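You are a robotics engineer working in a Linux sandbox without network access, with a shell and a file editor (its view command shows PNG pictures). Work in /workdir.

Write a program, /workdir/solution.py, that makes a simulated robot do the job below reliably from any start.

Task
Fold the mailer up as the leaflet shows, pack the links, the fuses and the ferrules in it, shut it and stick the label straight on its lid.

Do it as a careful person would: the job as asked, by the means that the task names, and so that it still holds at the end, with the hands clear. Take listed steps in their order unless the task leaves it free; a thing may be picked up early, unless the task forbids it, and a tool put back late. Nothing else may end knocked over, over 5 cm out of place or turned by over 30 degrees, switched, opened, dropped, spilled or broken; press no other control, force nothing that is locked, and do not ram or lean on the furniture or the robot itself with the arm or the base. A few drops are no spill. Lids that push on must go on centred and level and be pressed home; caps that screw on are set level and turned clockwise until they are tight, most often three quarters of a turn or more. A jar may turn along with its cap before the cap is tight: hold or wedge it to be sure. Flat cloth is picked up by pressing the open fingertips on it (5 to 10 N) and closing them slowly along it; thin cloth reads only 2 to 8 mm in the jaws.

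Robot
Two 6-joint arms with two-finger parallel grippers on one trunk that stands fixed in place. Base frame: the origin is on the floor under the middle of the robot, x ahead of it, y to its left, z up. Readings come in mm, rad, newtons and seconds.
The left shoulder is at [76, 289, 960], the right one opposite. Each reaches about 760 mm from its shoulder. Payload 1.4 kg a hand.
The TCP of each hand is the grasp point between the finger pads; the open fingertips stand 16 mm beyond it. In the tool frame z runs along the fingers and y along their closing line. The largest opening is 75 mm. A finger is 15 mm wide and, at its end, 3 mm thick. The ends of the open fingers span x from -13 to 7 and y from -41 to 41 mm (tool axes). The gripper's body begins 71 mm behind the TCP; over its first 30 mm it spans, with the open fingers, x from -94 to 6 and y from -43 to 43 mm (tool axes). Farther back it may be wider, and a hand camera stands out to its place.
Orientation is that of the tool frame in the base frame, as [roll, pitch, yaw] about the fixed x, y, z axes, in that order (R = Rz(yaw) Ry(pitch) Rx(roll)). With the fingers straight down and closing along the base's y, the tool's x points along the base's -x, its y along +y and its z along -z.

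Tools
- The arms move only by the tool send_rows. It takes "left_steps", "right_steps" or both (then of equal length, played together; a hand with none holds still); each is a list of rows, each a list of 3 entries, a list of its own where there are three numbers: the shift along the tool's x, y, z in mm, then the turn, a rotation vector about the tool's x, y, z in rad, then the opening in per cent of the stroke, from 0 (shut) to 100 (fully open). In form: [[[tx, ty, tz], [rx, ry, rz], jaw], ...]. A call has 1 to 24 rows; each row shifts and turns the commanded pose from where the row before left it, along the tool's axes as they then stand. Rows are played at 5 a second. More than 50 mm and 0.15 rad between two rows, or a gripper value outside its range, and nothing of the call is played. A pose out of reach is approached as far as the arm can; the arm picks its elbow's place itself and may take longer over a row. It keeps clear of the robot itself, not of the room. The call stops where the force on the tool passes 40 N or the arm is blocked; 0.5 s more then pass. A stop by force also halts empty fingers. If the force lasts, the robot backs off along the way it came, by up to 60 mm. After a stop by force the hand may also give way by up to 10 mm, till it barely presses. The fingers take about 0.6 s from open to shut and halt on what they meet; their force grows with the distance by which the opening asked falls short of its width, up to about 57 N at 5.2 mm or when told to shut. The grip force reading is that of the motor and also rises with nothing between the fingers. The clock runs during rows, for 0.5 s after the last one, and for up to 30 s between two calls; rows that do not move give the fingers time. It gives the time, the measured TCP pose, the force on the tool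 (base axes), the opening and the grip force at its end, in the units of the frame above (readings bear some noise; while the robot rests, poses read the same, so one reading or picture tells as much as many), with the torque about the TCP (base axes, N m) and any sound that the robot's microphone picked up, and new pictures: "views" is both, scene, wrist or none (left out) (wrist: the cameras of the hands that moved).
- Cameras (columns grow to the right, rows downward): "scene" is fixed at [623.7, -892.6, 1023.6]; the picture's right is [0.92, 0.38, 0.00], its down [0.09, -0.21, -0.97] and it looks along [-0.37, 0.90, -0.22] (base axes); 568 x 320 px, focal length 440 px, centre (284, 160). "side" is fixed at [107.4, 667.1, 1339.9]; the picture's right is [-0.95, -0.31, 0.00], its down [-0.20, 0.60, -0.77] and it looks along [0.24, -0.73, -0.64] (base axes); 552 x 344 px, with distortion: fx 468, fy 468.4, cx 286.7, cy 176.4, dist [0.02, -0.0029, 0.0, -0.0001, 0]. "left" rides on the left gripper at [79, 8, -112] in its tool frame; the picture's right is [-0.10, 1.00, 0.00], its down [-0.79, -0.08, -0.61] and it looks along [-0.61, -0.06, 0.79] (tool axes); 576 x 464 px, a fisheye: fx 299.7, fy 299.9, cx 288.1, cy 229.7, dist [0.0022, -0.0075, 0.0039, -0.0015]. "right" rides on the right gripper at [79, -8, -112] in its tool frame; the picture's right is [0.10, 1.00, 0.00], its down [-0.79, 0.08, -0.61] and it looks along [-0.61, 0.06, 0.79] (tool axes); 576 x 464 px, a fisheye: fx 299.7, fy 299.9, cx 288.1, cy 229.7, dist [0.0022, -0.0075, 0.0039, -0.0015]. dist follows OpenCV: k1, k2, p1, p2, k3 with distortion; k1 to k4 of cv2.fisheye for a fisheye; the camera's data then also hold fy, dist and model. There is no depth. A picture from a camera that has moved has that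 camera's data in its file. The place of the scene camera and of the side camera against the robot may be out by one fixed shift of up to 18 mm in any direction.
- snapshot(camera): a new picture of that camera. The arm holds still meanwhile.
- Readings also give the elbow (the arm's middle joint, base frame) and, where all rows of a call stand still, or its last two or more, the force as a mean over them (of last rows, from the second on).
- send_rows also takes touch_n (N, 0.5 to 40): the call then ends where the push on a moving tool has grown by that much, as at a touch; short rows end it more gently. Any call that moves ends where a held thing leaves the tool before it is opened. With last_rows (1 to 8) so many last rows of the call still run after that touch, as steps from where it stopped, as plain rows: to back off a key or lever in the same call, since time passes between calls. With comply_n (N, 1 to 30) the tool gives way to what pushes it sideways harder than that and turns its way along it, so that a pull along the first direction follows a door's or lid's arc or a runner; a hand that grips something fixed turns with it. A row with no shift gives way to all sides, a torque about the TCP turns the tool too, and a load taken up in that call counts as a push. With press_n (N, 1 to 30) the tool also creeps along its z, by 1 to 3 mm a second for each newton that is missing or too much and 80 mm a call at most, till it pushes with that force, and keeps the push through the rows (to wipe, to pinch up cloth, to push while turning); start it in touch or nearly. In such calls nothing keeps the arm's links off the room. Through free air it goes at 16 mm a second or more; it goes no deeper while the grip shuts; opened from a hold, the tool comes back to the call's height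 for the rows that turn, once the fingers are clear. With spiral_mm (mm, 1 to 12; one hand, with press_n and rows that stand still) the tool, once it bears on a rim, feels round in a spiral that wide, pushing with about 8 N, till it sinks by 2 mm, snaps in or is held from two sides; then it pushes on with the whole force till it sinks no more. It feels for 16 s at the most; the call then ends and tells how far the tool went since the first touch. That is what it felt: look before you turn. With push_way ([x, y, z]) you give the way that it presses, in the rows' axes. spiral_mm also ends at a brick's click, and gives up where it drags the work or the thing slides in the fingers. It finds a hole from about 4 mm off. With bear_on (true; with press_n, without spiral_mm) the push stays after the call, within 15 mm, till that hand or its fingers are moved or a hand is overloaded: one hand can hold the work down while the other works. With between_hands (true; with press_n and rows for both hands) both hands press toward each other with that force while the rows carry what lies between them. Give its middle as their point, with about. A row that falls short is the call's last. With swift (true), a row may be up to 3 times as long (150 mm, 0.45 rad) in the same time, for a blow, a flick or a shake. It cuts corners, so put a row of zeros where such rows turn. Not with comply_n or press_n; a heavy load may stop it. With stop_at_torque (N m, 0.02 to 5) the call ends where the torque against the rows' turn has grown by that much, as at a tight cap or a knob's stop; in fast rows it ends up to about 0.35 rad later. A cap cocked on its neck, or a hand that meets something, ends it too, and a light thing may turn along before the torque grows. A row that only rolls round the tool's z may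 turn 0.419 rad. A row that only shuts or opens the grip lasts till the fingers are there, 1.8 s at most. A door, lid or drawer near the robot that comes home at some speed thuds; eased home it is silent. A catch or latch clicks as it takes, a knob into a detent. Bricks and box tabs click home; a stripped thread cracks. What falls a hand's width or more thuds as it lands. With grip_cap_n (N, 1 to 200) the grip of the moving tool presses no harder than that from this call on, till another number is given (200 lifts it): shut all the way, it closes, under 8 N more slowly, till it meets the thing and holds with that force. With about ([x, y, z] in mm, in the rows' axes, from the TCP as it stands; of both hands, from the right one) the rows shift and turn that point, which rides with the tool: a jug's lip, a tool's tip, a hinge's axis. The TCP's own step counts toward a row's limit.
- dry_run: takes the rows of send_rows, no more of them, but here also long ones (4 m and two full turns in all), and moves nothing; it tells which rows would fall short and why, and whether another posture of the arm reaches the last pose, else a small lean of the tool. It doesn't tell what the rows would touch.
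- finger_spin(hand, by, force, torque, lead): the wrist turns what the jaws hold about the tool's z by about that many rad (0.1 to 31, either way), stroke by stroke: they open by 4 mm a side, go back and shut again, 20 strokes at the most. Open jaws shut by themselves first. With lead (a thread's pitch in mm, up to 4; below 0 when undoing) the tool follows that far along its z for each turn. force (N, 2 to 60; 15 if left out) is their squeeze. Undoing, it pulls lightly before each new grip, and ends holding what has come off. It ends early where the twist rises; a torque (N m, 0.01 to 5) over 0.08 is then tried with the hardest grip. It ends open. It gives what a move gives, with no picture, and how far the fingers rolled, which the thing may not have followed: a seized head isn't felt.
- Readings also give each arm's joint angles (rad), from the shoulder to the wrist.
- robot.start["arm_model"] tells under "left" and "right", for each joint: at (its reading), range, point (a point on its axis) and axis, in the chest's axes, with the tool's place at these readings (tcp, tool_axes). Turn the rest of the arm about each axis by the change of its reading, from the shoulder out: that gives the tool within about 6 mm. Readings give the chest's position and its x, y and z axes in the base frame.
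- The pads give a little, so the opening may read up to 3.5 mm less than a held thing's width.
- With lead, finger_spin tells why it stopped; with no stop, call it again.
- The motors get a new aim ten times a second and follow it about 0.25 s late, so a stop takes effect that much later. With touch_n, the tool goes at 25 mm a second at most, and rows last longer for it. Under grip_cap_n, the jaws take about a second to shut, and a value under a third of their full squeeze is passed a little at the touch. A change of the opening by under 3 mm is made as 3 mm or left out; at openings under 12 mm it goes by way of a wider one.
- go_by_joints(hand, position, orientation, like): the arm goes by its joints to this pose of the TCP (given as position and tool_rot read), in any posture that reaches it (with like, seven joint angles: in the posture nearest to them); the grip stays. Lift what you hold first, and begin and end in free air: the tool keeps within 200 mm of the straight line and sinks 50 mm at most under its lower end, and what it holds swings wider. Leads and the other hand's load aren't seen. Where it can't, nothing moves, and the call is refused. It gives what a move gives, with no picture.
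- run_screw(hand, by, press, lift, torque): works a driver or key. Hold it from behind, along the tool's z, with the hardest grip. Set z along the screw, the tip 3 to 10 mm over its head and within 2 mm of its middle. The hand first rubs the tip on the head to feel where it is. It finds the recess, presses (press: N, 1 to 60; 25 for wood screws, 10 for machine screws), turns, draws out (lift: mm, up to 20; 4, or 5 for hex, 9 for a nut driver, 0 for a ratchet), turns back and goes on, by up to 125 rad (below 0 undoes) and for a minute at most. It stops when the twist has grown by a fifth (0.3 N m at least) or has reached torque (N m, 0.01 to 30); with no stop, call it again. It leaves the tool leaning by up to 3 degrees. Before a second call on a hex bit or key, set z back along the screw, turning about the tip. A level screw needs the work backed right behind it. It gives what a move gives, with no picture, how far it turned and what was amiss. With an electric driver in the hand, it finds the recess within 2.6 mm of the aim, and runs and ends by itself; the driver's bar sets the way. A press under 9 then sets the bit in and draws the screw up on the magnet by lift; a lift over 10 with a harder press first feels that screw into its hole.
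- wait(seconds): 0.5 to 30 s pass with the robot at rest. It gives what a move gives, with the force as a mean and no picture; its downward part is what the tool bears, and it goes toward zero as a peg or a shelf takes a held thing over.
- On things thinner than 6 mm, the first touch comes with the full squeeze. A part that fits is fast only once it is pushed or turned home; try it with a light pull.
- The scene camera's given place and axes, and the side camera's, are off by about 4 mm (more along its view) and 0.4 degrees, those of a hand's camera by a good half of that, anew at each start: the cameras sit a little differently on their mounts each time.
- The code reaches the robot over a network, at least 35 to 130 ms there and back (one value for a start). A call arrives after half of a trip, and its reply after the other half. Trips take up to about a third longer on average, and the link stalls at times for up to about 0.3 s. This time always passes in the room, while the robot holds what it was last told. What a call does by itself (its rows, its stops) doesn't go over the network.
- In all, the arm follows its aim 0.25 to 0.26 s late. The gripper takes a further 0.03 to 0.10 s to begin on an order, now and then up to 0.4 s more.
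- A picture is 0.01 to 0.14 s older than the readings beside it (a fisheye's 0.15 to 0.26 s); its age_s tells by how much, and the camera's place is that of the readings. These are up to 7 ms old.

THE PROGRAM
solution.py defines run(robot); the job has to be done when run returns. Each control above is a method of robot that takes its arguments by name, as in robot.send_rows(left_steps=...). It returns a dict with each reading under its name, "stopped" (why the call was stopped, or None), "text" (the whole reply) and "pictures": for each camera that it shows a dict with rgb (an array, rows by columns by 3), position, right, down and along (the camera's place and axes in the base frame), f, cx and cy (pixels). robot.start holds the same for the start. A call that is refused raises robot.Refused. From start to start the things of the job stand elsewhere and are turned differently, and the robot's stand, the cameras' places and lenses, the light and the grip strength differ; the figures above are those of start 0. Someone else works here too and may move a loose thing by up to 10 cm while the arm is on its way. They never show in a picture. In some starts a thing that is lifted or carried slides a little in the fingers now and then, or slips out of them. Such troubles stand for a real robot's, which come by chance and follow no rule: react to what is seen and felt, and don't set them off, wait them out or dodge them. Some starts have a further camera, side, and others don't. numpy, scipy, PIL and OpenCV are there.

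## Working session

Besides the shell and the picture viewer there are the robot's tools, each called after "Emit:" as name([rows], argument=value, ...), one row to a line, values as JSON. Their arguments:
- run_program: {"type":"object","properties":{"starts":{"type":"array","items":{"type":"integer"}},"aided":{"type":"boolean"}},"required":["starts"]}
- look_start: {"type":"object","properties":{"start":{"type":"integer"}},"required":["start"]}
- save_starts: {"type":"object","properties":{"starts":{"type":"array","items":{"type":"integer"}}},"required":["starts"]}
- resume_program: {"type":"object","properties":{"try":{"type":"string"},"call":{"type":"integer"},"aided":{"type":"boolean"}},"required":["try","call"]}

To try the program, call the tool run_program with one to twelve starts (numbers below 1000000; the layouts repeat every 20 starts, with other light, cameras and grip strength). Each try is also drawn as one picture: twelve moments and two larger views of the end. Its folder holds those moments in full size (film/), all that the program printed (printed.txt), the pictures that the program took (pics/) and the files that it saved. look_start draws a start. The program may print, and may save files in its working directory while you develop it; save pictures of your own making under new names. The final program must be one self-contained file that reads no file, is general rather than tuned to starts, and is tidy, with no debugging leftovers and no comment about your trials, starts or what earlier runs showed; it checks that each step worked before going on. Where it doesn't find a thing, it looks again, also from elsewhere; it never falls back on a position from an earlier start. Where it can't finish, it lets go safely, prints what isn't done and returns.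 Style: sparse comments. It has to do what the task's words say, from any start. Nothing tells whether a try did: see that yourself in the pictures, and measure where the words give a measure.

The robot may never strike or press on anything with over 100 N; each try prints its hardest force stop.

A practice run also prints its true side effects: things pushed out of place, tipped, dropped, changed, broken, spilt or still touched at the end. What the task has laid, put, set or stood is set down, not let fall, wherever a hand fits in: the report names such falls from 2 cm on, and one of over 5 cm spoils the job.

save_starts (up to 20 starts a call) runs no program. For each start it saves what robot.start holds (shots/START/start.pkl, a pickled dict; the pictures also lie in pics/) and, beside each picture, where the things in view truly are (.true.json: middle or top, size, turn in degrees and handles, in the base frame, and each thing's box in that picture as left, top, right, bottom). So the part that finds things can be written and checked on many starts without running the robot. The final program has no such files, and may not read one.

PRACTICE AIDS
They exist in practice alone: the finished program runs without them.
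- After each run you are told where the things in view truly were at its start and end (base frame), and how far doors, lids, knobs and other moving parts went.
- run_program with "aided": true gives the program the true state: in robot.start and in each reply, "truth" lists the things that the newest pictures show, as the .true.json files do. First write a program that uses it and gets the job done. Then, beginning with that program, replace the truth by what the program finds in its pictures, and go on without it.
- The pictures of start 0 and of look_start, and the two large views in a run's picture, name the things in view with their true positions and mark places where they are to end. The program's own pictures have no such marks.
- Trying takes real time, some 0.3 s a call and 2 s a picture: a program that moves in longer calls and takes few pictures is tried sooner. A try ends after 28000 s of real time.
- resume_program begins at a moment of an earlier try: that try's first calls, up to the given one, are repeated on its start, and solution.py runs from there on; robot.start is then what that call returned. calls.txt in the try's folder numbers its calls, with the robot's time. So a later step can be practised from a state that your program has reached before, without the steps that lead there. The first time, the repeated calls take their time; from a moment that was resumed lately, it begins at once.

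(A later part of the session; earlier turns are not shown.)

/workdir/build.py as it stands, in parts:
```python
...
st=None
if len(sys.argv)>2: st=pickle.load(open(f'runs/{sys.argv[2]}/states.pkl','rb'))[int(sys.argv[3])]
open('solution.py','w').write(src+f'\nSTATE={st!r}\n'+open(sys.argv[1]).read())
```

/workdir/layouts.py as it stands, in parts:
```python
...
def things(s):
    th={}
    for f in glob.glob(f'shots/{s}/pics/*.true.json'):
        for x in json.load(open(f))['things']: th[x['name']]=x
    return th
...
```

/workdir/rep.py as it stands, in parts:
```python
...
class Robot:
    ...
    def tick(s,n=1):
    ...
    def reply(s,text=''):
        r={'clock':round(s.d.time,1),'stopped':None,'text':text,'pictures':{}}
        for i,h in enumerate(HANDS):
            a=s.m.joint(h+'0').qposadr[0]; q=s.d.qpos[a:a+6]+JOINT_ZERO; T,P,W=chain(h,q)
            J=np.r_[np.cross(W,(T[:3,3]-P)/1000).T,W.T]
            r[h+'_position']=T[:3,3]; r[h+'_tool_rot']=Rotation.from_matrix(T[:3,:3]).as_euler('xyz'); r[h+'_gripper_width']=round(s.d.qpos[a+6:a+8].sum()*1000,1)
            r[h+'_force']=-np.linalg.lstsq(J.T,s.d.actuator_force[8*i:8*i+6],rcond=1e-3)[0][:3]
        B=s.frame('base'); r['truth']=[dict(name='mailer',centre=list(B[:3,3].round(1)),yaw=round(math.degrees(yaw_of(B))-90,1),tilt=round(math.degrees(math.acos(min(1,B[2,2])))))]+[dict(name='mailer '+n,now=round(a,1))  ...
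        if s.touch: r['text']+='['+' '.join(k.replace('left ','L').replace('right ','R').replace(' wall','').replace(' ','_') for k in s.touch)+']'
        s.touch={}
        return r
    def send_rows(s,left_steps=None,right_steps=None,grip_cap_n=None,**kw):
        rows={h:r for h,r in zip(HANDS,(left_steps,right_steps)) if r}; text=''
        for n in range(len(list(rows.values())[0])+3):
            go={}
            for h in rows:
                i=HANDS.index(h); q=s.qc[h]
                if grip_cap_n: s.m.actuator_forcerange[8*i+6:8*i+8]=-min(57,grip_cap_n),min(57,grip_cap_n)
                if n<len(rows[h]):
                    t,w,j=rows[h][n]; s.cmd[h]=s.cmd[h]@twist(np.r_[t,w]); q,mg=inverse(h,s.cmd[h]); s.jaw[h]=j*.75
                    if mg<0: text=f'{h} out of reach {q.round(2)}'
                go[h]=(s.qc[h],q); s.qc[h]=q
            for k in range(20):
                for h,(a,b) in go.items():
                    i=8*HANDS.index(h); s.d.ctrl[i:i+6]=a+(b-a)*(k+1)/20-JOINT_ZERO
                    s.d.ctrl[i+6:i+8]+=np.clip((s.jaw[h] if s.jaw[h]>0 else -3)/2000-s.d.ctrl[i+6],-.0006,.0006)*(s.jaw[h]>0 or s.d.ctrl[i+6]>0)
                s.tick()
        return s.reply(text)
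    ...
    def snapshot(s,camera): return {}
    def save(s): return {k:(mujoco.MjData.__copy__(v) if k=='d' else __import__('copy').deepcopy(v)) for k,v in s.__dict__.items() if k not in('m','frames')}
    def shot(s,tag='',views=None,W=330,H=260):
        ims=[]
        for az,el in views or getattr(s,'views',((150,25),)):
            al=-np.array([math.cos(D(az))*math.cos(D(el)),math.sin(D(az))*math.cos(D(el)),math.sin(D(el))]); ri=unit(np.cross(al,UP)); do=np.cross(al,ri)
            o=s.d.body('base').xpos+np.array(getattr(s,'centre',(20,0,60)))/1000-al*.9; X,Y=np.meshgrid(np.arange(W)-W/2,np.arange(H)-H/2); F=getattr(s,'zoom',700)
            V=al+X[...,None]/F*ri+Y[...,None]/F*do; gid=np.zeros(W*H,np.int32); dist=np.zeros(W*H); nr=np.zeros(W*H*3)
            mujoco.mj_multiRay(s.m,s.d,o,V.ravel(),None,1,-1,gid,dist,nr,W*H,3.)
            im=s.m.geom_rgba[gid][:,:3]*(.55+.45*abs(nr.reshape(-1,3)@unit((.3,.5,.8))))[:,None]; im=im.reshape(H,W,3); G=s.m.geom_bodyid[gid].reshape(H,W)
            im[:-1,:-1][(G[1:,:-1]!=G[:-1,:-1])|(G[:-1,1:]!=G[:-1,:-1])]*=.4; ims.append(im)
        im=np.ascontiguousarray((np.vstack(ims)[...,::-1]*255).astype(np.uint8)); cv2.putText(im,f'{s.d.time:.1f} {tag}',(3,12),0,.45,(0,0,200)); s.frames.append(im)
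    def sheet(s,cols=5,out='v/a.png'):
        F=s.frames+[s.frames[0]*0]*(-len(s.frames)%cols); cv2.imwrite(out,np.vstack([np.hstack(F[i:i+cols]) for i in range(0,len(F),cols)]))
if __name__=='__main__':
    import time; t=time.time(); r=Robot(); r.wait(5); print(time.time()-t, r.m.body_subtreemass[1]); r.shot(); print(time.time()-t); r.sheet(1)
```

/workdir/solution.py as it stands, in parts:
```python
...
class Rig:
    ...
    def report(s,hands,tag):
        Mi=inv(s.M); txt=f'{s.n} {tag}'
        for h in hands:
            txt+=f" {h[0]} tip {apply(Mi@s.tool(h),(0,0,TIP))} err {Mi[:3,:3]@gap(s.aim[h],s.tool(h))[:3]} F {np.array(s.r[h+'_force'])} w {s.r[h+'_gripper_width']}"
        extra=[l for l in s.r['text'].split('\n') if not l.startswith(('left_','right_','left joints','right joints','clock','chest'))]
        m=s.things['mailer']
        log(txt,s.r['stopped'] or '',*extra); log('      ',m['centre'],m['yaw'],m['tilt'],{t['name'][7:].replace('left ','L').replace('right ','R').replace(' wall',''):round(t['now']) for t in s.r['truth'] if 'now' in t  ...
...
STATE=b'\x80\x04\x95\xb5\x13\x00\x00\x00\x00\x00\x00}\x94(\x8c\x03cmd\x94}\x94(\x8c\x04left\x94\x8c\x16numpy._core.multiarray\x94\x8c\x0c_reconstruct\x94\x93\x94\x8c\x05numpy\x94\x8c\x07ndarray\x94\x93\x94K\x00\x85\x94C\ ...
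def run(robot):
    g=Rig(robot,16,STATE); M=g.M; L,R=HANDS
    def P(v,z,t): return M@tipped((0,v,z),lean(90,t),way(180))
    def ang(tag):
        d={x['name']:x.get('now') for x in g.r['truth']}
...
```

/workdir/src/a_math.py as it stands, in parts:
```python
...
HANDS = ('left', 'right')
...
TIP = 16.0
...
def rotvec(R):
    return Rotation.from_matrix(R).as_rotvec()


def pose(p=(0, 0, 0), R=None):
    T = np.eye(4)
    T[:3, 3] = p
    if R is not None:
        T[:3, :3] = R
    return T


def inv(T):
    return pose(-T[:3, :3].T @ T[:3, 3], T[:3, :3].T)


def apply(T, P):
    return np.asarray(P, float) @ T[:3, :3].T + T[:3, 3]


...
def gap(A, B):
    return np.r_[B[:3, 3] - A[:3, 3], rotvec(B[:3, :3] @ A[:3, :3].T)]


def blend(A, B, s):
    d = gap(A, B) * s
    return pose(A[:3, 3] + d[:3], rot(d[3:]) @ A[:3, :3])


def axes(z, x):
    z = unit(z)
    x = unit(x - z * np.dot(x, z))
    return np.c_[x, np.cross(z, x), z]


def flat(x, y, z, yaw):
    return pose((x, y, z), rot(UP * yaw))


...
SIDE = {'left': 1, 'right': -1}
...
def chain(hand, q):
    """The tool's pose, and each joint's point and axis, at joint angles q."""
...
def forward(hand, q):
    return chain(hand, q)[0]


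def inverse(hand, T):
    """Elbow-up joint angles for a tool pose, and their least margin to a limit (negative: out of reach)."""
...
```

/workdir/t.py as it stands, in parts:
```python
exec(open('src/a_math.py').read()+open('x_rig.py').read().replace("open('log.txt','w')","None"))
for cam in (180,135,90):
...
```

```bash
cd /workdir && cat > x_rig.py <<'E'

import pickle, time
from collections import namedtuple
np.set_printoptions(precision=1,suppress=True,linewidth=170)
CAL={(5, 'left'): [-0.0316, 0.0394, -0.0487, 0.0764, -0.0246, 0.0254], (5, 'right'): [-0.0056, -0.0014, 0.015, -0.0087, 0.0009, 0.0071], (16, 'left'): [0.0022, 0.0198, -0.0296, 0.0491, 0.0488, -0.0018], (16, 'right'): [-0.0058, -0.0256, 0.0434, -0.0517, -0.0282, -0.0335],(0,'left'):[0]*6,(0,'right'):[0]*6}
FRICTION=np.array([3,12,7,5,7,5.5])*1e-3
KP=np.array([80,80,80,10,10,10.])
LOG=open('log.txt','w')
def log(*a): print(*a,file=LOG,flush=True)
def rd(r,h): return pose(r[h+'_position'],Rotation.from_euler('xyz',r[h+'_tool_rot']).as_matrix())
D=math.radians
sind=lambda a:math.sin(D(a))
cosd=lambda a:math.cos(D(a))
tand=lambda a:math.tan(D(a))
L,R=HANDS
OTHER={L:R,R:L}
END=pose((0,0,TIP))
Way=namedtuple('Way','T jaw force step')
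class Rig:
    def __init__(s,robot,start,state=None):
        s.robot=robot; s.off={h:np.array(CAL[start,h]) for h in HANDS}; s.r=robot.start
        s.cmd={h:rd(s.r,h) for h in HANDS}; s.ff={h:np.zeros(6) for h in HANDS}
        s.aim={h:Way(s.tip(h),75.,np.zeros(3),0) for h in HANDS}; s.n=0; s.states={}; s.things={}; s.err=np.eye(4); s.M=None
        if state: s.__dict__.update(pickle.loads(state)); s.aim={h:Way(*s.aim[h]) for h in HANDS}
        s.note()
        if s.M is None: s.look()
    def note(s):
        for t in s.r.get('truth',[]): s.things[t['name']]=t
        s.states[s.n]=s.state()
        if not hasattr(s.robot,'shot'): pickle.dump(s.states,open('states.pkl','wb'))
    def state(s): return pickle.dumps({**{k:getattr(s,k) for k in ('cmd','ff','n','things','M')},'aim':{h:tuple(s.aim[h]) for h in HANDS}})
    def look(s): m=s.things['mailer']; s.M=flat(*m['centre'][:2],721.4,D(m['yaw']+90))@s.err
    def angle(s,n): return s.things['mailer '+n]['now']
    def q(s,h): return inverse(h,rd(s.r,h))[0]
    def tip(s,h): return forward(h,s.q(h)+s.off[h])@END
    def way(s,h,p,back=0,out=0,cam=180,jaw=0,pad=0,force=(0,0,0),step=25):
        """Tips at p (u, outward, up); the hand leans back (to -u) and outward. pad=1/-1: p is the pad nearer to / farther from the outside-front."""
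        m=np.array([1,SIDE[h],1]); Rm=axes(-m*(-tand(back),tand(out),1),m*(cosd(cam),sind(cam),0))
        y=Rm[:,1]*np.sign(Rm[:,1]@(m*(-1,1,0)))
        return Way(s.M@pose(m*p-pad*jaw/2*y,Rm),jaw,s.M[:3,:3]@(m*force),step)
    def expand(s,h,ways):
        out=[]; A=s.aim[h]
        for B in ways:
            d=gap(A.T,B.T); n=int(max(np.linalg.norm(d[:3])/B.step,np.linalg.norm(d[3:])/.12,abs(B.jaw-A.jaw)/20,np.linalg.norm(B.force-A.force)/3))+1
            out+=[Way(blend(A.T,B.T,t),A.jaw+(B.jaw-A.jaw)*t,A.force+(B.force-A.force)*t,0) for t in np.arange(1,n+1)/n]; A=B
        return out
    def go(s,paths,tag='',**kw):
        paths={h:s.expand(h,P) for h,P in paths.items()}; n=max(len(p) for p in paths.values()); rows={}
        for h,P in paths.items():
            rows[h]=[]; last=inverse(h,s.aim[h].T@inv(END))[0]
            for w in P+[P[-1]]*(n-len(P)):
                q,m=inverse(h,w.T@inv(END))
                if m<0: log('LIMIT',h,tag,q.round(2).tolist(),round(m,2))
                s.ff[h]=np.clip(s.ff[h]+4*(q-last),-FRICTION,FRICTION); last=q
                _,PP,AA=chain(h,q); dq=np.cross(AA,w.T[:3,3]-PP)@w.force/1000/KP
                C=forward(h,q-s.off[h]+s.ff[h]+dq); E=inv(s.cmd[h])@C
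                assert np.linalg.norm(E[:3,3])<50 and np.linalg.norm(rotvec(E[:3,:3]))<.15,(h,tag,E)
                rows[h].append([list(E[:3,3]),list(rotvec(E[:3,:3])),w.jaw/.75]); s.cmd[h]=C
            s.aim[h]=P[-1]
        txt=''
        for i in range(0,n,24):
            s.r=s.robot.send_rows(**{h+'_steps':rows[h][i:i+24] for h in paths},**{k:v for k,v in kw.items() if k!='views' or i+24>=n}); s.n+=1
            txt+=' '.join(l for l in s.r['text'].split('\n') if not l.startswith(('left_','right_','left joints','right joints','clock','chest')))
            if s.r['stopped'] or 'out of reach' in s.r['text']:
                s.note(); s.report(paths,tag,txt); raise SystemExit('short')
        s.note(); s.report(paths,tag,txt)
        if tag and hasattr(s.robot,'shot'): s.robot.shot(tag)
    def report(s,hands,tag,extra=''):
        Mi=inv(s.M); txt=f'{s.n} {tag}'; m=s.things['mailer']
        for h in hands: txt+=f" {h[0]} e{np.int_((Mi[:3,:3]@gap(s.aim[h].T,s.tip(h))[:3]).round())} F{np.int_(np.round(s.r[h+'_force']))}"
        log(txt,s.r['stopped'] or '',np.int_(apply(Mi,m['centre'])[:2].round()),round(m['yaw']+90),m['tilt'] or '',' '.join(t['name'][7:].replace('left ','L').replace('right ','R').replace(' wall','').replace(' ','_')+f"={t['now']:.0f}" for t in sorted(s.r.get('truth',[]),key=lambda t:t['name']) if 'now' in t and abs(t['now'])>2),extra)
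    def wait(s,t): s.r={**s.r,**s.robot.wait(seconds=t)}; s.n+=1; s.note()
    def snap(s,cam):
        s.r={**s.r,**s.robot.snapshot(camera=cam)}; s.n+=1; s.note(); s.report([],'snap '+cam)
    def local(s,h): return apply(inv(s.M),s.tip(h)[:3,3])*(1,SIDE[h],1)
E
cat > steps.py <<'E'
def hold(g,h,u=0,v=30,out=38,cam=90,press=10):
    w=lambda z,**k: g.way(h,(u,v,z),0,out,cam,**k)
    g.go({h:[w(110),w(14),w(1,step=4),w(2,force=(0,0,-press))]})
def release(g,h):
    A=g.aim[h]; g.go({h:[A._replace(force=A.force*0,step=5),A._replace(T=pose((0,0,110))@A.T,force=A.force*0,step=20)]})
def land(g,h,u,v,**k):
    g.go({h:[g.way(h,(u,v,30),**k),g.way(h,(u,v,6),step=10,**k),g.way(h,(u,v,-4.5),step=2.5,**k)]})
    return g.local(h)[2]
def back_wall(g):
    k=dict(back=10,out=10)
    g.go({L:[g.way(L,(180,145,80),**k)],R:[g.way(R,(-20,40,110),0,38,90)]}); hold(g,R,-20,40)
    z=land(g,L,180,144,**k)
    g.go({L:[g.way(L,(180,144,z),**k),g.way(L,(180,122,z),step=2.5,**k),g.way(L,(180,122,z+6),step=1,**k),g.way(L,(179,118,z+20),step=2,**k)]},'lift',views='wrist')
    def at(a,s,v,n,**k): return g.way(L,(51.5+s*cosd(a)-n*sind(a),v,s*sind(a)+n*cosd(a)),**k)
    for a,s,v,n,back,out in ((20,125,108,10,5,35),(35,115,90,3,0,50),(55,100,80,-3,0,55),(75,75,72,-6,0,55),(95,58,68,-6,0,55),(120,55,66,-6,0,50),(146,55,66,-4,10,40)):
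        g.go({L:[at(a,s,v,n,back=back,out=out,step=8)]},str(a),views='wrist')
E
cat > d.py <<'E'
import sys,os
from rep import *
exec(open('x_rig.py').read()+open('steps.py').read())
def begin(name=None,**k):
    r=Robot(**k)
    if name:
        st,gs=pickle.load(open(f'st/{name}.pkl','rb')); r.__dict__.update(st); r.start=r.reply(); return r,Rig(r,0,gs)
    return r,Rig(r,0)
def keep(name,r,g): os.makedirs('st',exist_ok=True); pickle.dump((r.save(),g.state()),open(f'st/{name}.pkl','wb'))
if __name__=='__main__':
    try: exec(sys.argv[1])
    finally:
        print(open('log.txt').read())
        if r.frames: r.sheet()
E
python3 d.py "r,g=begin(); r.views=((60,20),(0,30)); back_wall(g)"
```

```text
1  l e[-1  0 -2] F[-7  2  0] r e[ 0  0 -1] F[-4 -3  1]  [0 0] 0   
2  r e[-1  1  2] F[ 1  0 12]  [0 1] 0   [base/Rf0+ base/Rf0-]
3  l e[0 0 4] F[-1  1  4]  [0 1] 0   [base/Rf0+ base/Rf0- table/Lf0+]
5 lift l e[ 3 13  0] F[ 0  3 -2]  [1 0] -1  Llid_wing=19 [table/Lf0+ base/Rf0+ base/Rf0- Llid_wing/Lf0-][base/Rf0+ base/Rf0- Llid_wing/Lf0-]
6 20 l e[4 1 3] F[2 0 1]  [1 0] -1  Llid_wing=16 [base/Rf0+ base/Rf0- Llid_wing/Lf0-]
7 35 l e[-1  0 -1] F[1 0 2]  [1 0] -1  Llid_wing=16 [base/Rf0+ base/Rf0-]
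8 55 l e[0 0 0] F[ 7  1 -2]  [1 0] -1  Llid_wing=16 [base/Rf0+ base/Rf0-]
9 75 l e[0 0 0] F[ 6  1 -2]  [1 0] -1  Llid_wing=16 [base/Rf0+ base/Rf0-]
10 95 l e[-1  0  0] F[ 5  1 -3]  [1 0] -1  Llid_wing=16 [base/Rf0+ base/Rf0-]
11 120 l e[0 0 0] F[ 5  0 -3]  [1 0] -1  Llid_wing=16 [base/Rf0+ base/Rf0-]
12 146 l e[-1 -1  0] F[ 5 -1 -3]  [1 0] -1  Llid_wing=16 [base/Rf0+ base/Rf0-]
```

View /workdir/v/a.png

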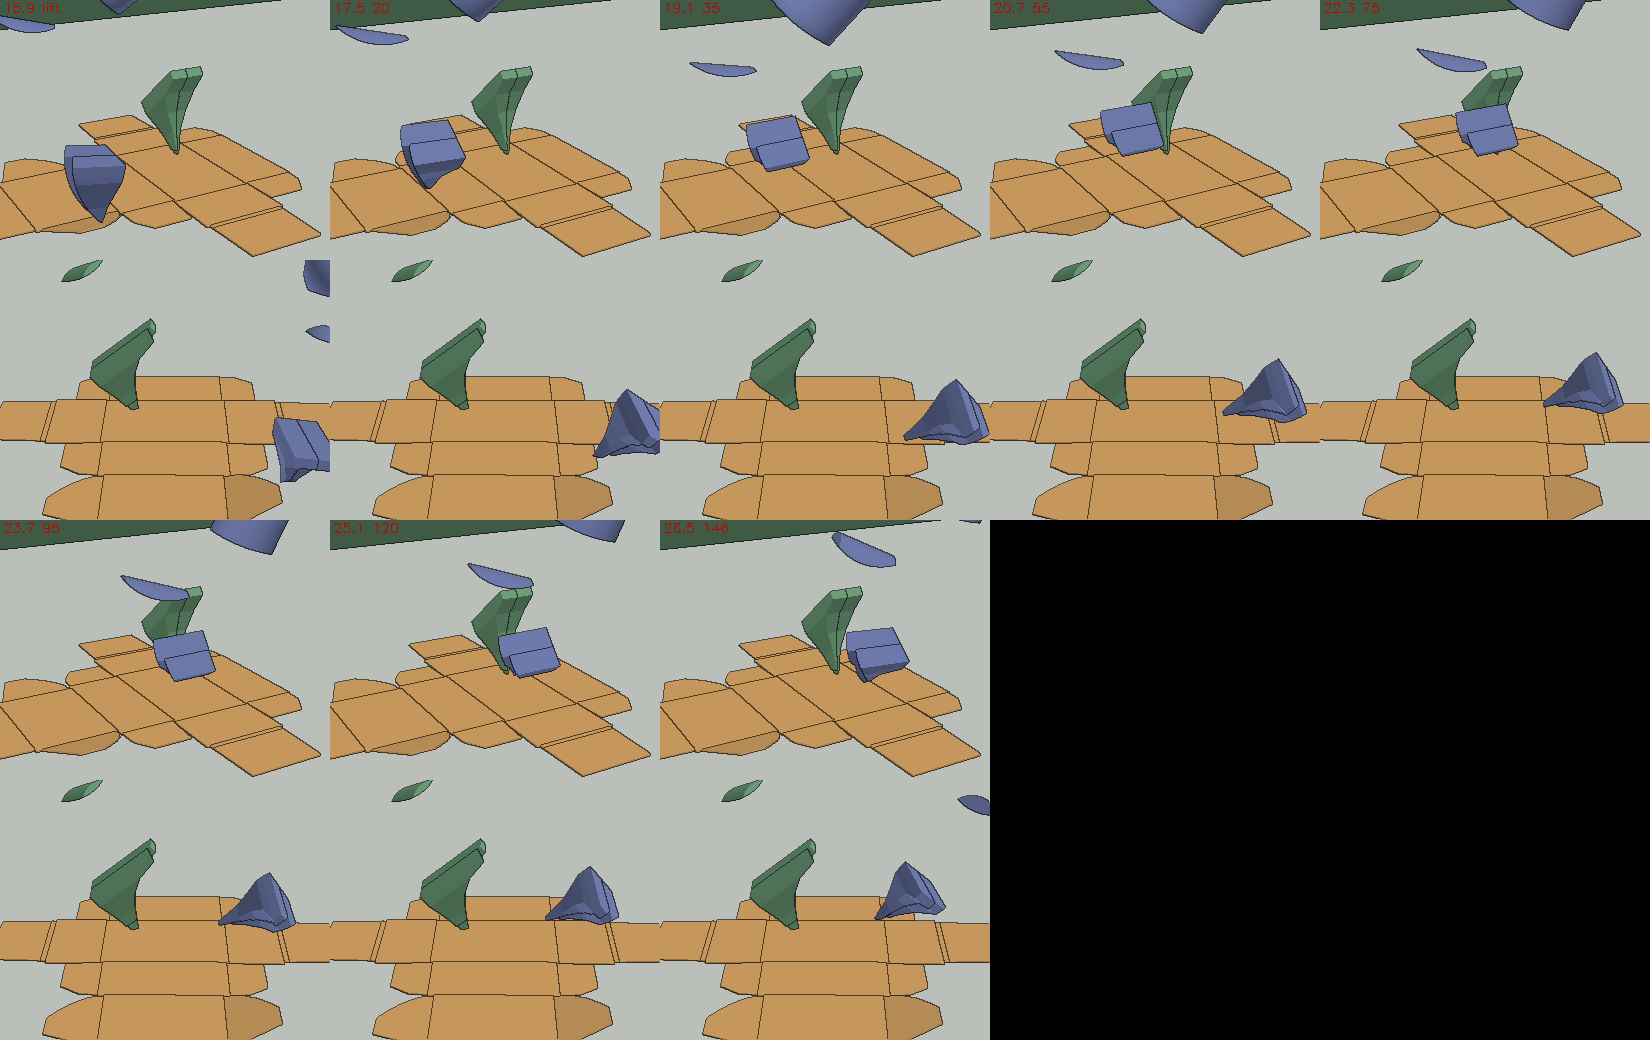

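```bash
cd /workdir && python3 - <<'E'
s=open('rep.py').read()
s=s.replace("mujoco.mj_multiRay(s.m,s.d,o,V.ravel(),None,1,-1,gid,dist,nr,W*H,3.)","""V=V.reshape(-1,3); V/=np.linalg.norm(V,axis=1)[:,None]; nr=nr.reshape(-1,3); ray=mujoco.mj_ray
            for i in range(W*H): ray(s.m,s.d,o,V[i],None,1,-1,gid[i:i+1],nr[i])""")
s=s.replace("W=330,H=260","W=280,H=220").replace("'zoom',700","'zoom',600").replace("cols=5","cols=6")
open('rep.py','w').write(s)
s=open('steps.py').read()
s=s[:s.index("    for a,s,v,n,back")]+"""    g.go({L:[g.way(L,(178,112,z+20),8,40,step=3),g.way(L,(176,100,z+20),5,55,step=3)]},'under')
    for a,s,v,n,back,out in ((18,120,92,0,5,55),(35,115,85,0,0,55),(55,100,80,-3,0,55),(75,75,72,-6,0,55),(95,58,68,-6,0,55),(120,55,66,-6,0,50),(146,55,66,-4,10,40)):
        g.go({L:[at(a,s,v,n,back=back,out=out,step=8)]},str(a),views='wrist')
"""
open('steps.py','w').write(s)
s=open('d.py').read()
s=s.replace("print(open('log.txt').read())","print(open('log.txt').read().replace('base/Rf0+','').replace('base/Rf0-','').replace('base/Lf0+','').replace('base/Lf0-','').replace('[ ]','').replace('  ',' '))")
open('d.py','w').write(s)
E
time python3 d.py "r,g=begin(); r.views=((80,15),(0,30)); back_wall(g)"
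```

```text
1 l e[-1 0 -2] F[-7 2 0] r e[ 0 0 -1] F[-4 -3 1] [0 0] 0  
2 r e[-1 1 2] F[ 1 0 12] [0 1] 0  
3 l e[0 0 4] F[-1 1 4] [0 1] 0  [ table/Lf0+]
5 lift l e[ 3 13 0] F[ 0 3 -2] [1 0] -1 Llid_wing=19 [table/Lf0+  Llid_wing/Lf0-][ Llid_wing/Lf0-]
6 under l e[16 15 2] F[-6 3 4] [ 4 -3] -4 Llid_wing=22 [ Llid_wing/Lf0-]
7 18 l e[21 8 10] F[10 3 0] [ 4 -3] -4 Llid_wing=47 lid=3 [ Llid_wing/Lf0-]
8 35 l e[0 0 2] F[ 7 0 -2] [ 4 -3] -4 Llid_wing=24 [ Llid_wing/Lf0-]
9 55 l e[0 0 0] F[ 7 1 -2] [ 4 -3] -4 Llid_wing=24 
10 75 l e[0 0 0] F[ 6 1 -2] [ 4 -3] -4 Llid_wing=24 
11 95 l e[-1 0 0] F[ 5 1 -3] [ 4 -3] -4 Llid_wing=24 
12 120 l e[0 0 0] F[ 5 0 -3] [ 4 -3] -4 Llid_wing=24 
13 146 l e[-1 -1 0] F[ 5 -1 -3] [ 4 -3] -4 Llid_wing=24 

real	0m8.663s
user	0m8.756s
sys	0m0.083s
```

View /workdir/v/a.png

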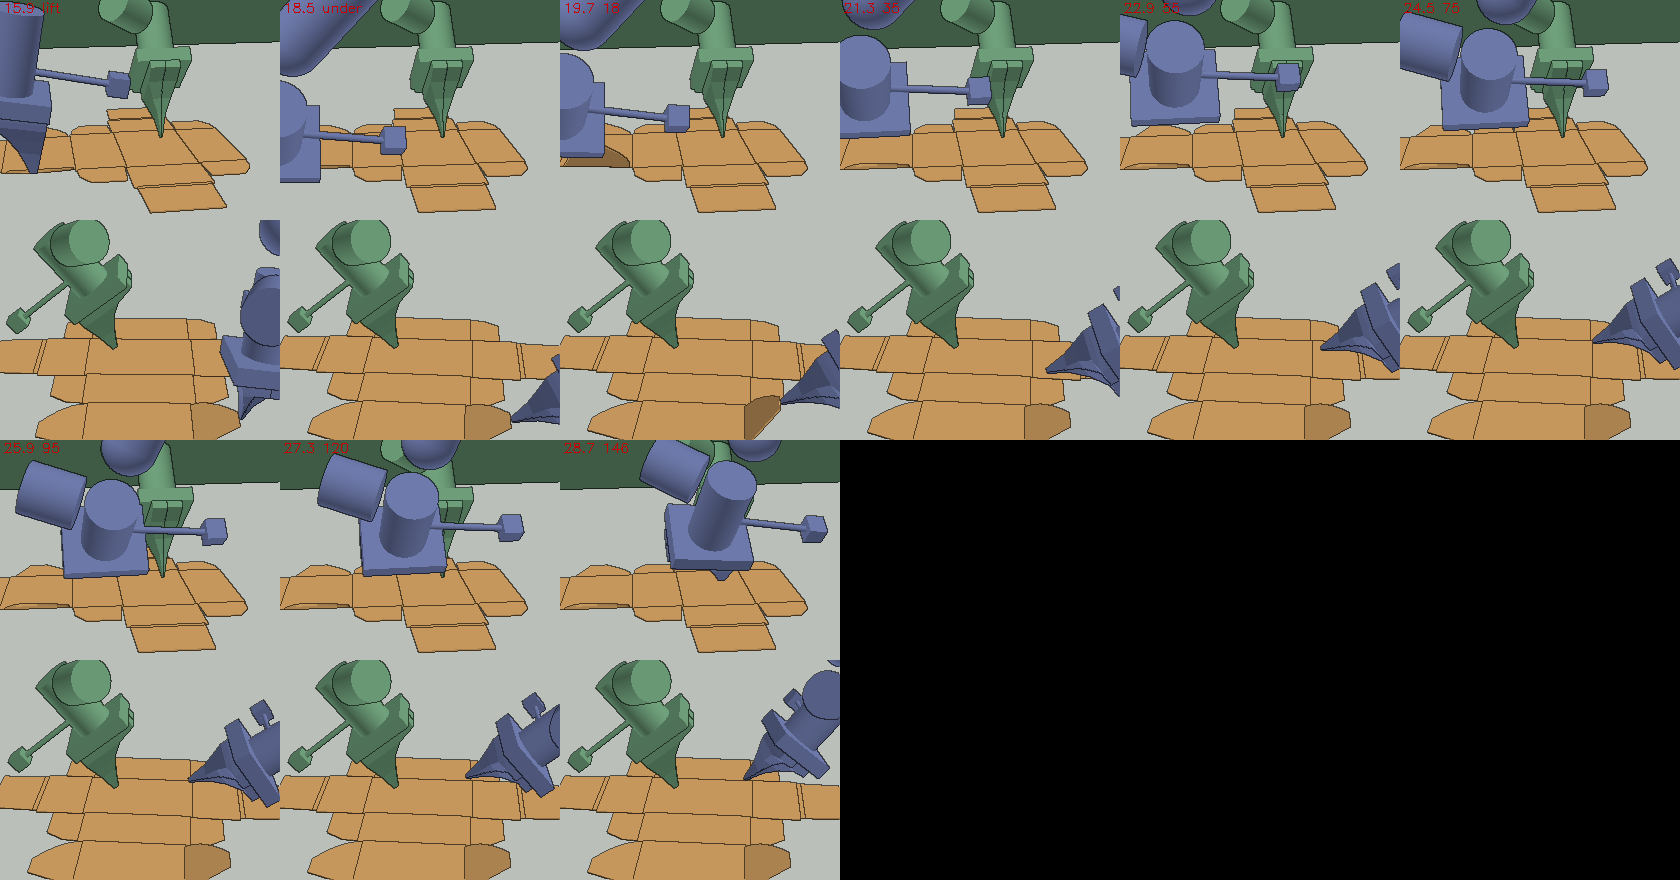

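```bash
cd /workdir
python3 - <<'E'
s=open('/workdir/steps.py').read()
s=s[:s.index("def back_wall")]
s+='''
def crease(g,h,hinge,dirn,length,to=70,**k):
    "hinge (u,v), dirn: unit (u,v) from hinge to edge"
    hinge=np.array(hinge,float); dirn=np.array(dirn,float)
    at=lambda r,z,**kk: g.way(h,(*(hinge+dirn*r),z),**{**k,**kk})
    z=land(g,h,*(hinge+dirn*(length+10)),**k); r=length-12
    g.go({h:[at(length+10,z),at(r,z,step=2.5),at(r,z+5,step=1),at(r-1,z+12,step=2)]+[at(r*cosd(a),r*sind(a)+z,step=5) for a in np.linspace(20,to,6)]},'creased',views='wrist')
    g.go({h:[at(length*cosd(to)+6,length*sind(to)+20,step=8)]})
def front_wall(g,h=L):
    o=OTHER[h]; k=dict(back=10,cam=90)
    g.go({h:[g.way(h,(-135,35,110),**k)],o:[g.way(o,(25,40,110),0,38,90)]}); hold(g,o,25,40)
    crease(g,h,(-51.5,35),(-1,0),71,**k)
    arc=lambda a,r,v=35,**kk: g.way(h,(-51.5-r*cosd(a),v,r*sind(a)),**{**k,**kk})
    g.go({h:[g.way(h,(-135,40,70),**k),g.way(h,(-135,45,10),**k)]},'out',views='wrist')
    g.go({h:[arc(12,66,45,step=8),arc(30,58,45,step=8),arc(45,55,50,step=8)]+[arc(a,55,55,out=15,step=10) for a in (60,80,100,120,137)]+[arc(139,55,55,out=15,force=(0,0,-2))]},'front',views='wrist')
    g.wait(25)
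    g.go({h:[arc(a,58,55,out=15) for a in (120,100,80,60)]+[g.way(h,(-105,60,110),**k)]},'off',views='wrist')
def front_ear(g,h,a=80):
    def at(e,r,s=45,off=4,**k):
        v=80+r*cosd(e)+off*sind(e); n=r*sind(e)-off*cosd(e)
        return g.way(h,(-51.5-s*cosd(a)+n*sind(a),v,s*sind(a)+n*cosd(a)),**{**dict(out=35,cam=90,step=10),**k})
    g.go({h:[at(-35,45,110,step=25),at(-35,45,step=25)]})
    g.go({h:[at(e,36,35) for e in (0,25,50,75,100,120,135)]},'ear',views='wrist')
    g.wait(10)
    g.go({h:[at(e,36,35) for e in (110,85,60,35)]+[at(35,45,110,step=25)]},'off',views='wrist')
'''
open('/workdir/steps.py','w').write(s)
s=open('/workdir/d.py').read()
s=s.replace("if __name__","""def cheat(r,name,a):
    i=r.names.index(name); r.c[i]=(a-.7)/1.115; r.j[i]=a+9; r.d.qpos[r.ja[i]]=D(a); r.tick(100)
if __name__""")
open('/workdir/d.py','w').write(s)
E
python3 d.py "r,g=begin(x=370); cheat(r,'back wall',82); r.views=((80,15),(180,40)); r.centre=(0,0,60); front_wall(g); keep('front',r,g); front_ear(g,L)"
```

```text
1 l e[-1 0 -1] F[-2 5 1] r e[ 0 0 -1] F[-5 -2 1] [0 0] 0 back=68 lid=-8 
2 r e[-1 1 2] F[ 0 0 12] [0 0] 0 back=68 lid=-8 
3 l e[0 0 3] F[-1 0 6] [0 0] 0 back=68 lid=-8 [ table/Lf0-]
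5 creased l e[-18  4  3] F[-7 3 5] [3 1] -2 back=68 front=55 lid=-8 [table/Lf0-  front/Lf0+][ front/Lf0+]
6 l e[-1 -1 1] F[ 1 0 -3] [3 1] -2 back=68 front=23 lid=-8 [ front/Lf0+]
7 out l e[-1 2 -2] F[-1 -1 2] [3 1] -2 back=68 front=23 lid=-8 
8 front l e[-4 -1 0] F[-5 3 5] [4 1] -2 back=68 front=136 Lfront_ear=-2 lid=-8 Rfront_ear=-2 [ front/Lf0+ front/Lf1+]
10 off l e[ 0 -1 0] F[-2 4 1] [4 2] -2 back=68 front=79 lid=-8 [ front/Lf0+]
11 l e[-1 1 -1] F[-1 -1 4] [4 2] -2 back=68 front=79 lid=-8 
12 ear l e[ 1 6 -2] F[1 2 4] [4 1] -2 back=68 front=78 Lfront_ear=138 lid=-8 [ Lfront_ear/Lf1+ Lfront_ear/Lf0+ Lfront_ear/Lf0- Lfront_ear/Lf1-]
14 off l e[ 1 -1 2] F[ 0 -1 -2] [4 1] -2 back=68 front=72 Lfront_ear=75 lid=-8 [ Lfront_ear/Lf0- Lfront_ear/Lf0+ Lfront_ear/Lf1+]
```

View /workdir/v/a.png

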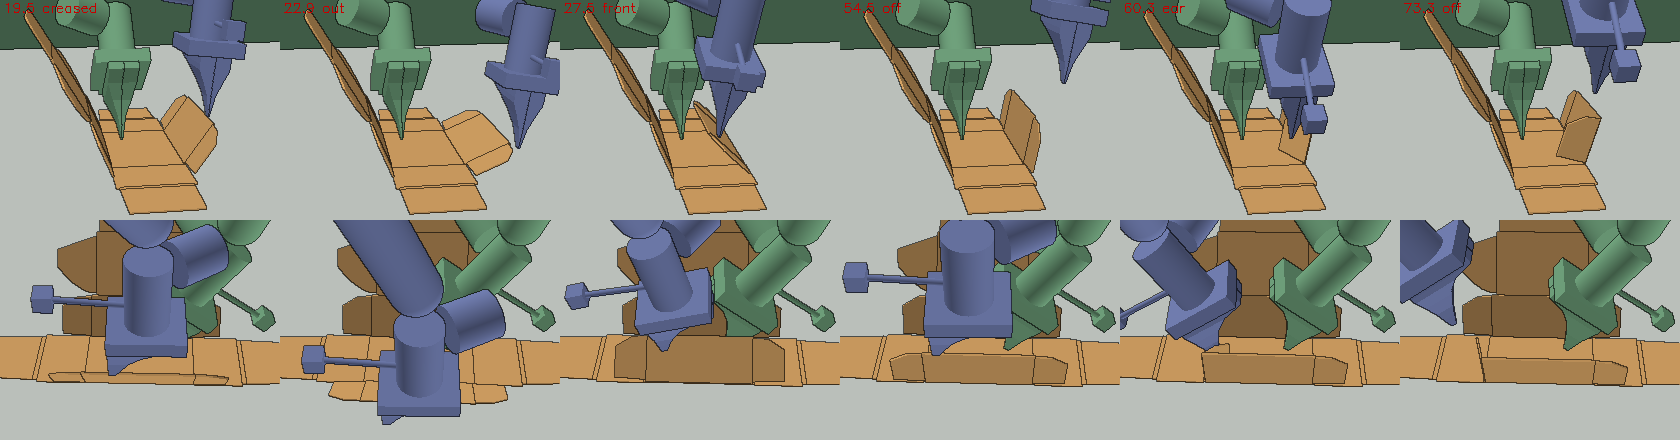

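```bash
cd /workdir && cat >> steps.py <<'E'
def side_up(g,h):
    k=dict(back=0,out=10)
    g.go({h:[g.way(h,(-15,242,110),**k)]})
    crease(g,h,(-15,159),(0,1),71,**k)
    arc=lambda a,r,**kk: g.way(h,(-10,159+r*cosd(a),r*sind(a)+2),**{**k,**kk})
    g.go({h:[g.way(h,(-10,243,70),**k),g.way(h,(-10,243,8),**k)]},'out',views='wrist')
    g.go({h:[arc(8,66,step=8),arc(28,56,step=8),arc(45,52,step=8,out=20)]+[arc(a,50,out=25,step=10) for a in (60,80,100,120,140,155)]},'fold',views='wrist')
    g.wait(4)
    g.go({h:[arc(a,52,out=25) for a in (130,105,80,55)]+[g.way(h,(-10,195,6),10,40)]},'off',views='wrist')
    k=dict(back=10,out=40)
    z=land(g,h,-5,172,**k)
    arc=lambda a,r,**kk: g.way(h,(-5,83+r*cosd(a)+3*sind(a),r*sind(a)+z*cosd(a)),**{**k,**kk})
    g.go({h:[arc(0,89),arc(0,64,step=2.5),arc(5,64,step=1.5),arc(15,62,step=3)]+[arc(a,58,step=6,back=20,out=45) for a in (30,45,60,75,93)]},'up',views='wrist')
E
python3 d.py "r,g=begin('front',x=370); r.views=((180,8),(80,15)); r.centre=(0,70,60); front_ear(g,L); cheat(r,'left back ear',75); keep('ear',r,g);r.frames=[]; side_up(g,L); keep('up',r,g)" | tail -n +4
```

```text
15 l e[0 1 0] F[-6 0 0] [4 1] -2 back=68 front=72 Lback_ear=75 Lfront_ear=75 lid=-8 
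16 l e[0 0 3] F[-1 1 6] [4 1] -2 back=68 front=72 Lback_ear=75 Lfront_ear=75 lid=-8 [ table/Lf0+]
18 creased l e[-3 14 7] F[0 4 3] [4 0] -2 back=68 front=72 Lback_ear=75 Lfront_ear=75 Linner=65 lid=-8 [table/Lf0+  Linner/Lf0-][ Linner/Lf0-]
19 l e[1 2 0] F[ 0 -1 -3] [4 0] -2 back=68 front=72 Lback_ear=75 Lfront_ear=75 Linner=29 lid=-8 [ Linner/Lf0-]
20 out l e[-2 2 -2] F[0 0 2] [4 0] -2 back=68 front=72 Lback_ear=75 Lfront_ear=75 Linner=29 lid=-8 
21 fold l e[-2 0 0] F[-5 2 3] [4 0] -2 back=68 front=72 Lback_ear=79 Lfront_ear=79 Linner=80 Lwall_top=80 lid=-8 [ Linner/Lf1- Linner/Lf0- Linner/Lf0+]
23 off l e[-2 1 -2] F[1 0 2] [4 0] -2 back=68 front=72 Lback_ear=75 Lfront_ear=75 Linner=40 Lwall_top=39 lid=-8 [ Linner/Lf0+ Linner/Lf0-]
24 l e[-1 -1 5] F[-6 1 8] [4 0] -2 back=68 front=72 Lback_ear=75 Lfront_ear=75 Linner=40 Lwall_top=39 lid=-8 [ table/Lf0+]
26 up l e[-1 2 -1] F[-3 3 1] [ 4 -1] -2 back=64 front=71 Lback_ear=90 Lfront_ear=90 Linner=39 Louter=91 Lwall_top=38 lid=-8 [table/Lf0+  Lwall_top/Lf0- Linner/Lf0- Louter/Lf0-][ Louter/Lf0- Lwall_top/Lf0-]
```

View /workdir/v/a.png

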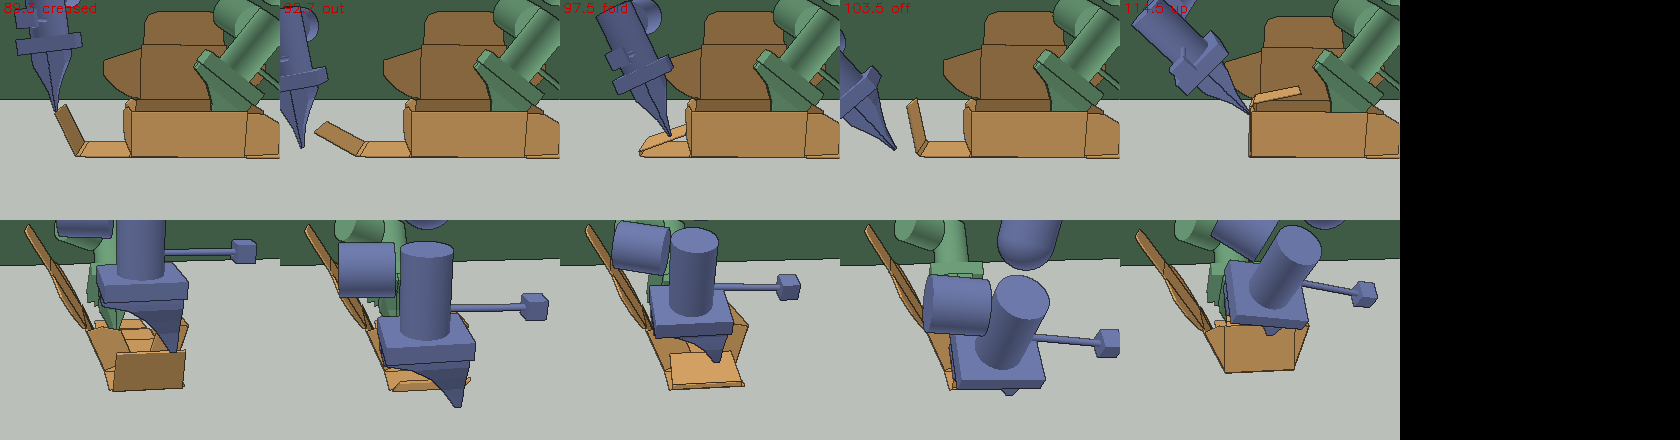

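```bash
cd /workdir && python3 - <<'E'
s=open('/workdir/steps.py').read()
s=s[:s.index("    k=dict(back=10,out=40)\n")]
s=s.replace("+[g.way(h,(-10,195,6),10,40)]","+[g.way(h,(-10,215,40),10,40)]")
s+='''def side_roll(g,h):
    k=dict(back=10,out=45,jaw=45,pad=1)
    g.go({h:[g.way(h,(-5,215,25),**k)]})
    g.go({h:[g.way(h,(-5,215,6),**k),g.way(h,(-5,174,5),step=10,**k),g.way(h,(-5,170,-4),step=2.5,**k)]},'land',views='wrist')
    z=g.local(h)[2]-22.5*sind(45)
    arc=lambda a,r,**kk: g.way(h,(-5,83+r*cosd(a)+1.5*sind(a),r*sind(a)+z*cosd(a)),**{**k,**kk})
    g.go({h:[arc(0,87),arc(0,62,step=2.5),arc(5,62,step=1.5),arc(15,60,step=3)]},'lift',views='wrist')
    g.go({h:[arc(a,r,step=6,back=20,jaw=j) for a,r,j in ((30,57,48),(45,54,52),(60,51,56),(75,48,60),(93,45,62))]},'up',views='wrist')
    for z,w,out in ((42,46,29),(38,38,21),(33,22,11),(32,12,3),(32,0,0)):
        g.go({h:[g.way(h,(3,82.5 if w else 79.6,z),25,out,jaw=w,pad=1,step=4)]*(3 if w==0 else 1)},'roll',views='wrist',grip_cap_n=25)
    g.go({h:[g.way(h,(3,79.6,32),25,0,jaw=24)]*3+[g.way(h,(-20,79.6,100),25,0,jaw=24,step=10),g.way(h,(-20,130,130),25,20,jaw=24)]},'off',views='both')
'''
open('/workdir/steps.py','w').write(s)
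E
python3 d.py "r,g=begin('ear',x=370); r.views=((180,8),(80,15)); r.centre=(0,70,60); side_up(g,L); keep('up',r,g);r.frames=[]; side_roll(g,L)" | tail -n +8
```

```text
24 l e[0 0 0] F[-5 0 3] [4 0] -2 back=68 front=72 Lback_ear=75 Lfront_ear=75 Linner=40 Lwall_top=39 lid=-8 
25 land l e[-1 2 4] F[-1 4 8] [4 0] -2 back=68 front=72 Lback_ear=75 Lfront_ear=75 Linner=64 Lwall_top=64 lid=-8 [ Linner/Lf0- table/Lf0+]
26 lift l e[ 0 4 -2] F[ 4 2 -3] [4 0] -2 back=64 front=71 Lback_ear=84 Lfront_ear=84 Linner=71 Louter=18 Lwall_top=70 lid=-8 [table/Lf0+  Linner/Lf0- Louter/Lf0+ Lwall_top/Lf0+]
27 up l e[1 2 0] F[-4 4 5] [ 4 -1] -2 back=62 front=71 Lback_ear=91 Lfront_ear=91 Linner=42 Louter=91 Lwall_top=42 lid=-9 [ Louter/Lf0+ Linner/Lf0- Louter/Lf1+]
28 roll l e[-4 2 -1] F[-1 2 -2] [ 4 -1] -2 back=62 front=71 Lback_ear=90 Lfront_ear=90 Linner=56 Louter=90 Lwall_top=58 lid=-9 [ Louter/Lf0+ Linner/Lf0-]
29 roll l e[-2 2 -1] F[-5 4 4] [ 4 -1] -2 back=62 front=71 Lback_ear=89 Lfront_ear=89 Linner=67 Louter=89 Lwall_top=67 lid=-9 [ Louter/Lf0+ Linner/Lf0-]
30 roll l e[-1 3 0] F[-4 4 4] [ 4 -1] -2 back=62 front=71 Lback_ear=88 Lfront_ear=89 Linner=86 Louter=88 Lwall_top=76 lid=-9 [ Louter/Lf0+ Linner/Lf0-]
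31 roll l e[-1 2 1] F[-4 5 4] [ 4 -1] -2 back=62 front=71 Lback_ear=89 Lfront_ear=89 Linner=98 Louter=89 Lwall_top=79 lid=-9 [ Louter/Lf0+ Linner/Lf0- Linner/Lf1- Linner/Lf2-]
32 roll l e[-2 -1 1] F[-4 4 3] [ 4 -1] -1 back=62 front=70 Lback_ear=89 Lfront_ear=90 Linner=93 Louter=89 Lwall_top=88 lid=-9 [ Louter/Lf0+ Louter/Lf1+ Louter/Lf2+ Linner/Lf0- Linner/Lf1- Linner/Lf2-]
33 off l e[1 1 1] F[ 5 -2 0] [ 4 -1] -1 back=62 front=68 Lback_ear=89 Lfront_ear=89 Linner=90 Louter=89 Lwall_top=89 lid=-9 [ Louter/Lf1+ Louter/Lf2+ Linner/Lf0- Linner/Lf1- Linner/Lf2-]
```

View /workdir/v/a.png

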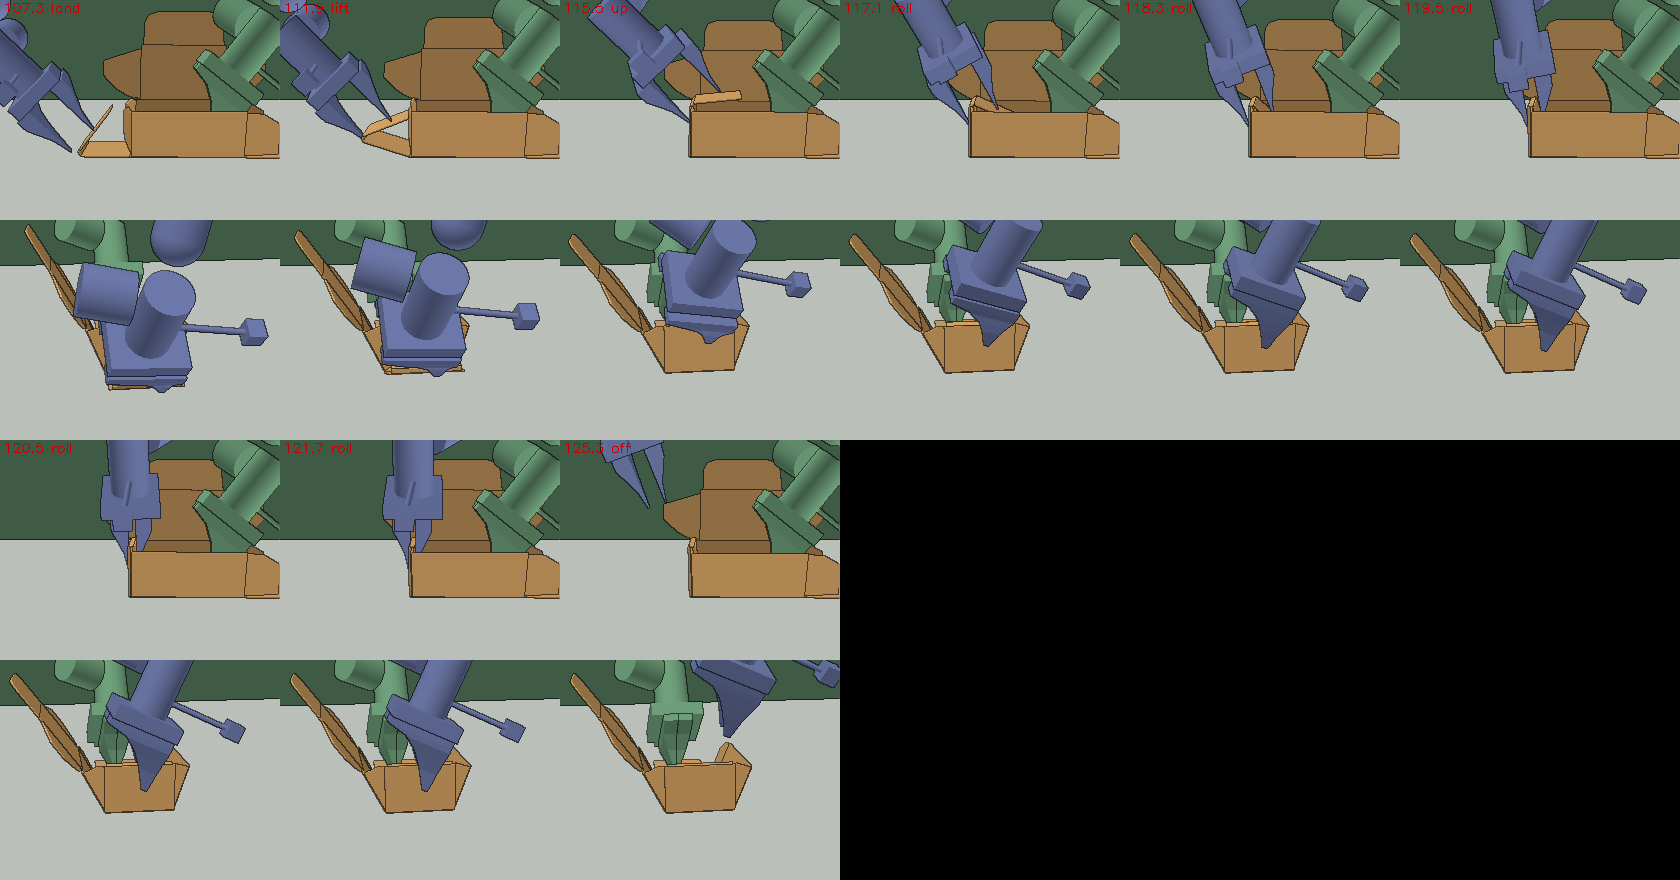

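```bash
cd /workdir && cat > build.py <<'E'
import sys, pickle, numpy as np
# build.py start "code" [run call]
src=open('src/a_math.py').read()+open('x_rig.py').read()+open('steps.py').read()
st=None
if len(sys.argv)>3:
    st=pickle.load(open(f'runs/{sys.argv[3]}/states.pkl','rb'))[int(sys.argv[4])]; d=pickle.loads(st)
    if 'jaw' in d:
        E=np.eye(4);E[2,3]=16; d['aim']={h:(d['aim'][h]@E,d['jaw'][h],d['force'][h],0) for h in d['aim']}; del d['jaw'],d['force']; st=pickle.dumps(d)
open('solution.py','w').write(src+f'\nSTATE={st!r}\ndef run(robot):\n    g=Rig(robot,{sys.argv[1]},STATE)\n    '+sys.argv[2].replace('\n','\n    ')+'\n')
E
sed -i 's/out=15/out=30/g' steps.py
python3 build.py 5 "g.go({L:[g.way(L,(-135,35,60),back=10,cam=90)],R:[g.way(R,(10,40,60),0,38,170)]});front_wall(g); g.look(); front_ear(g,L); side_up(g,L); g.look(); side_roll(g,L)" 011_start5 7
```

```text
(no output)
```

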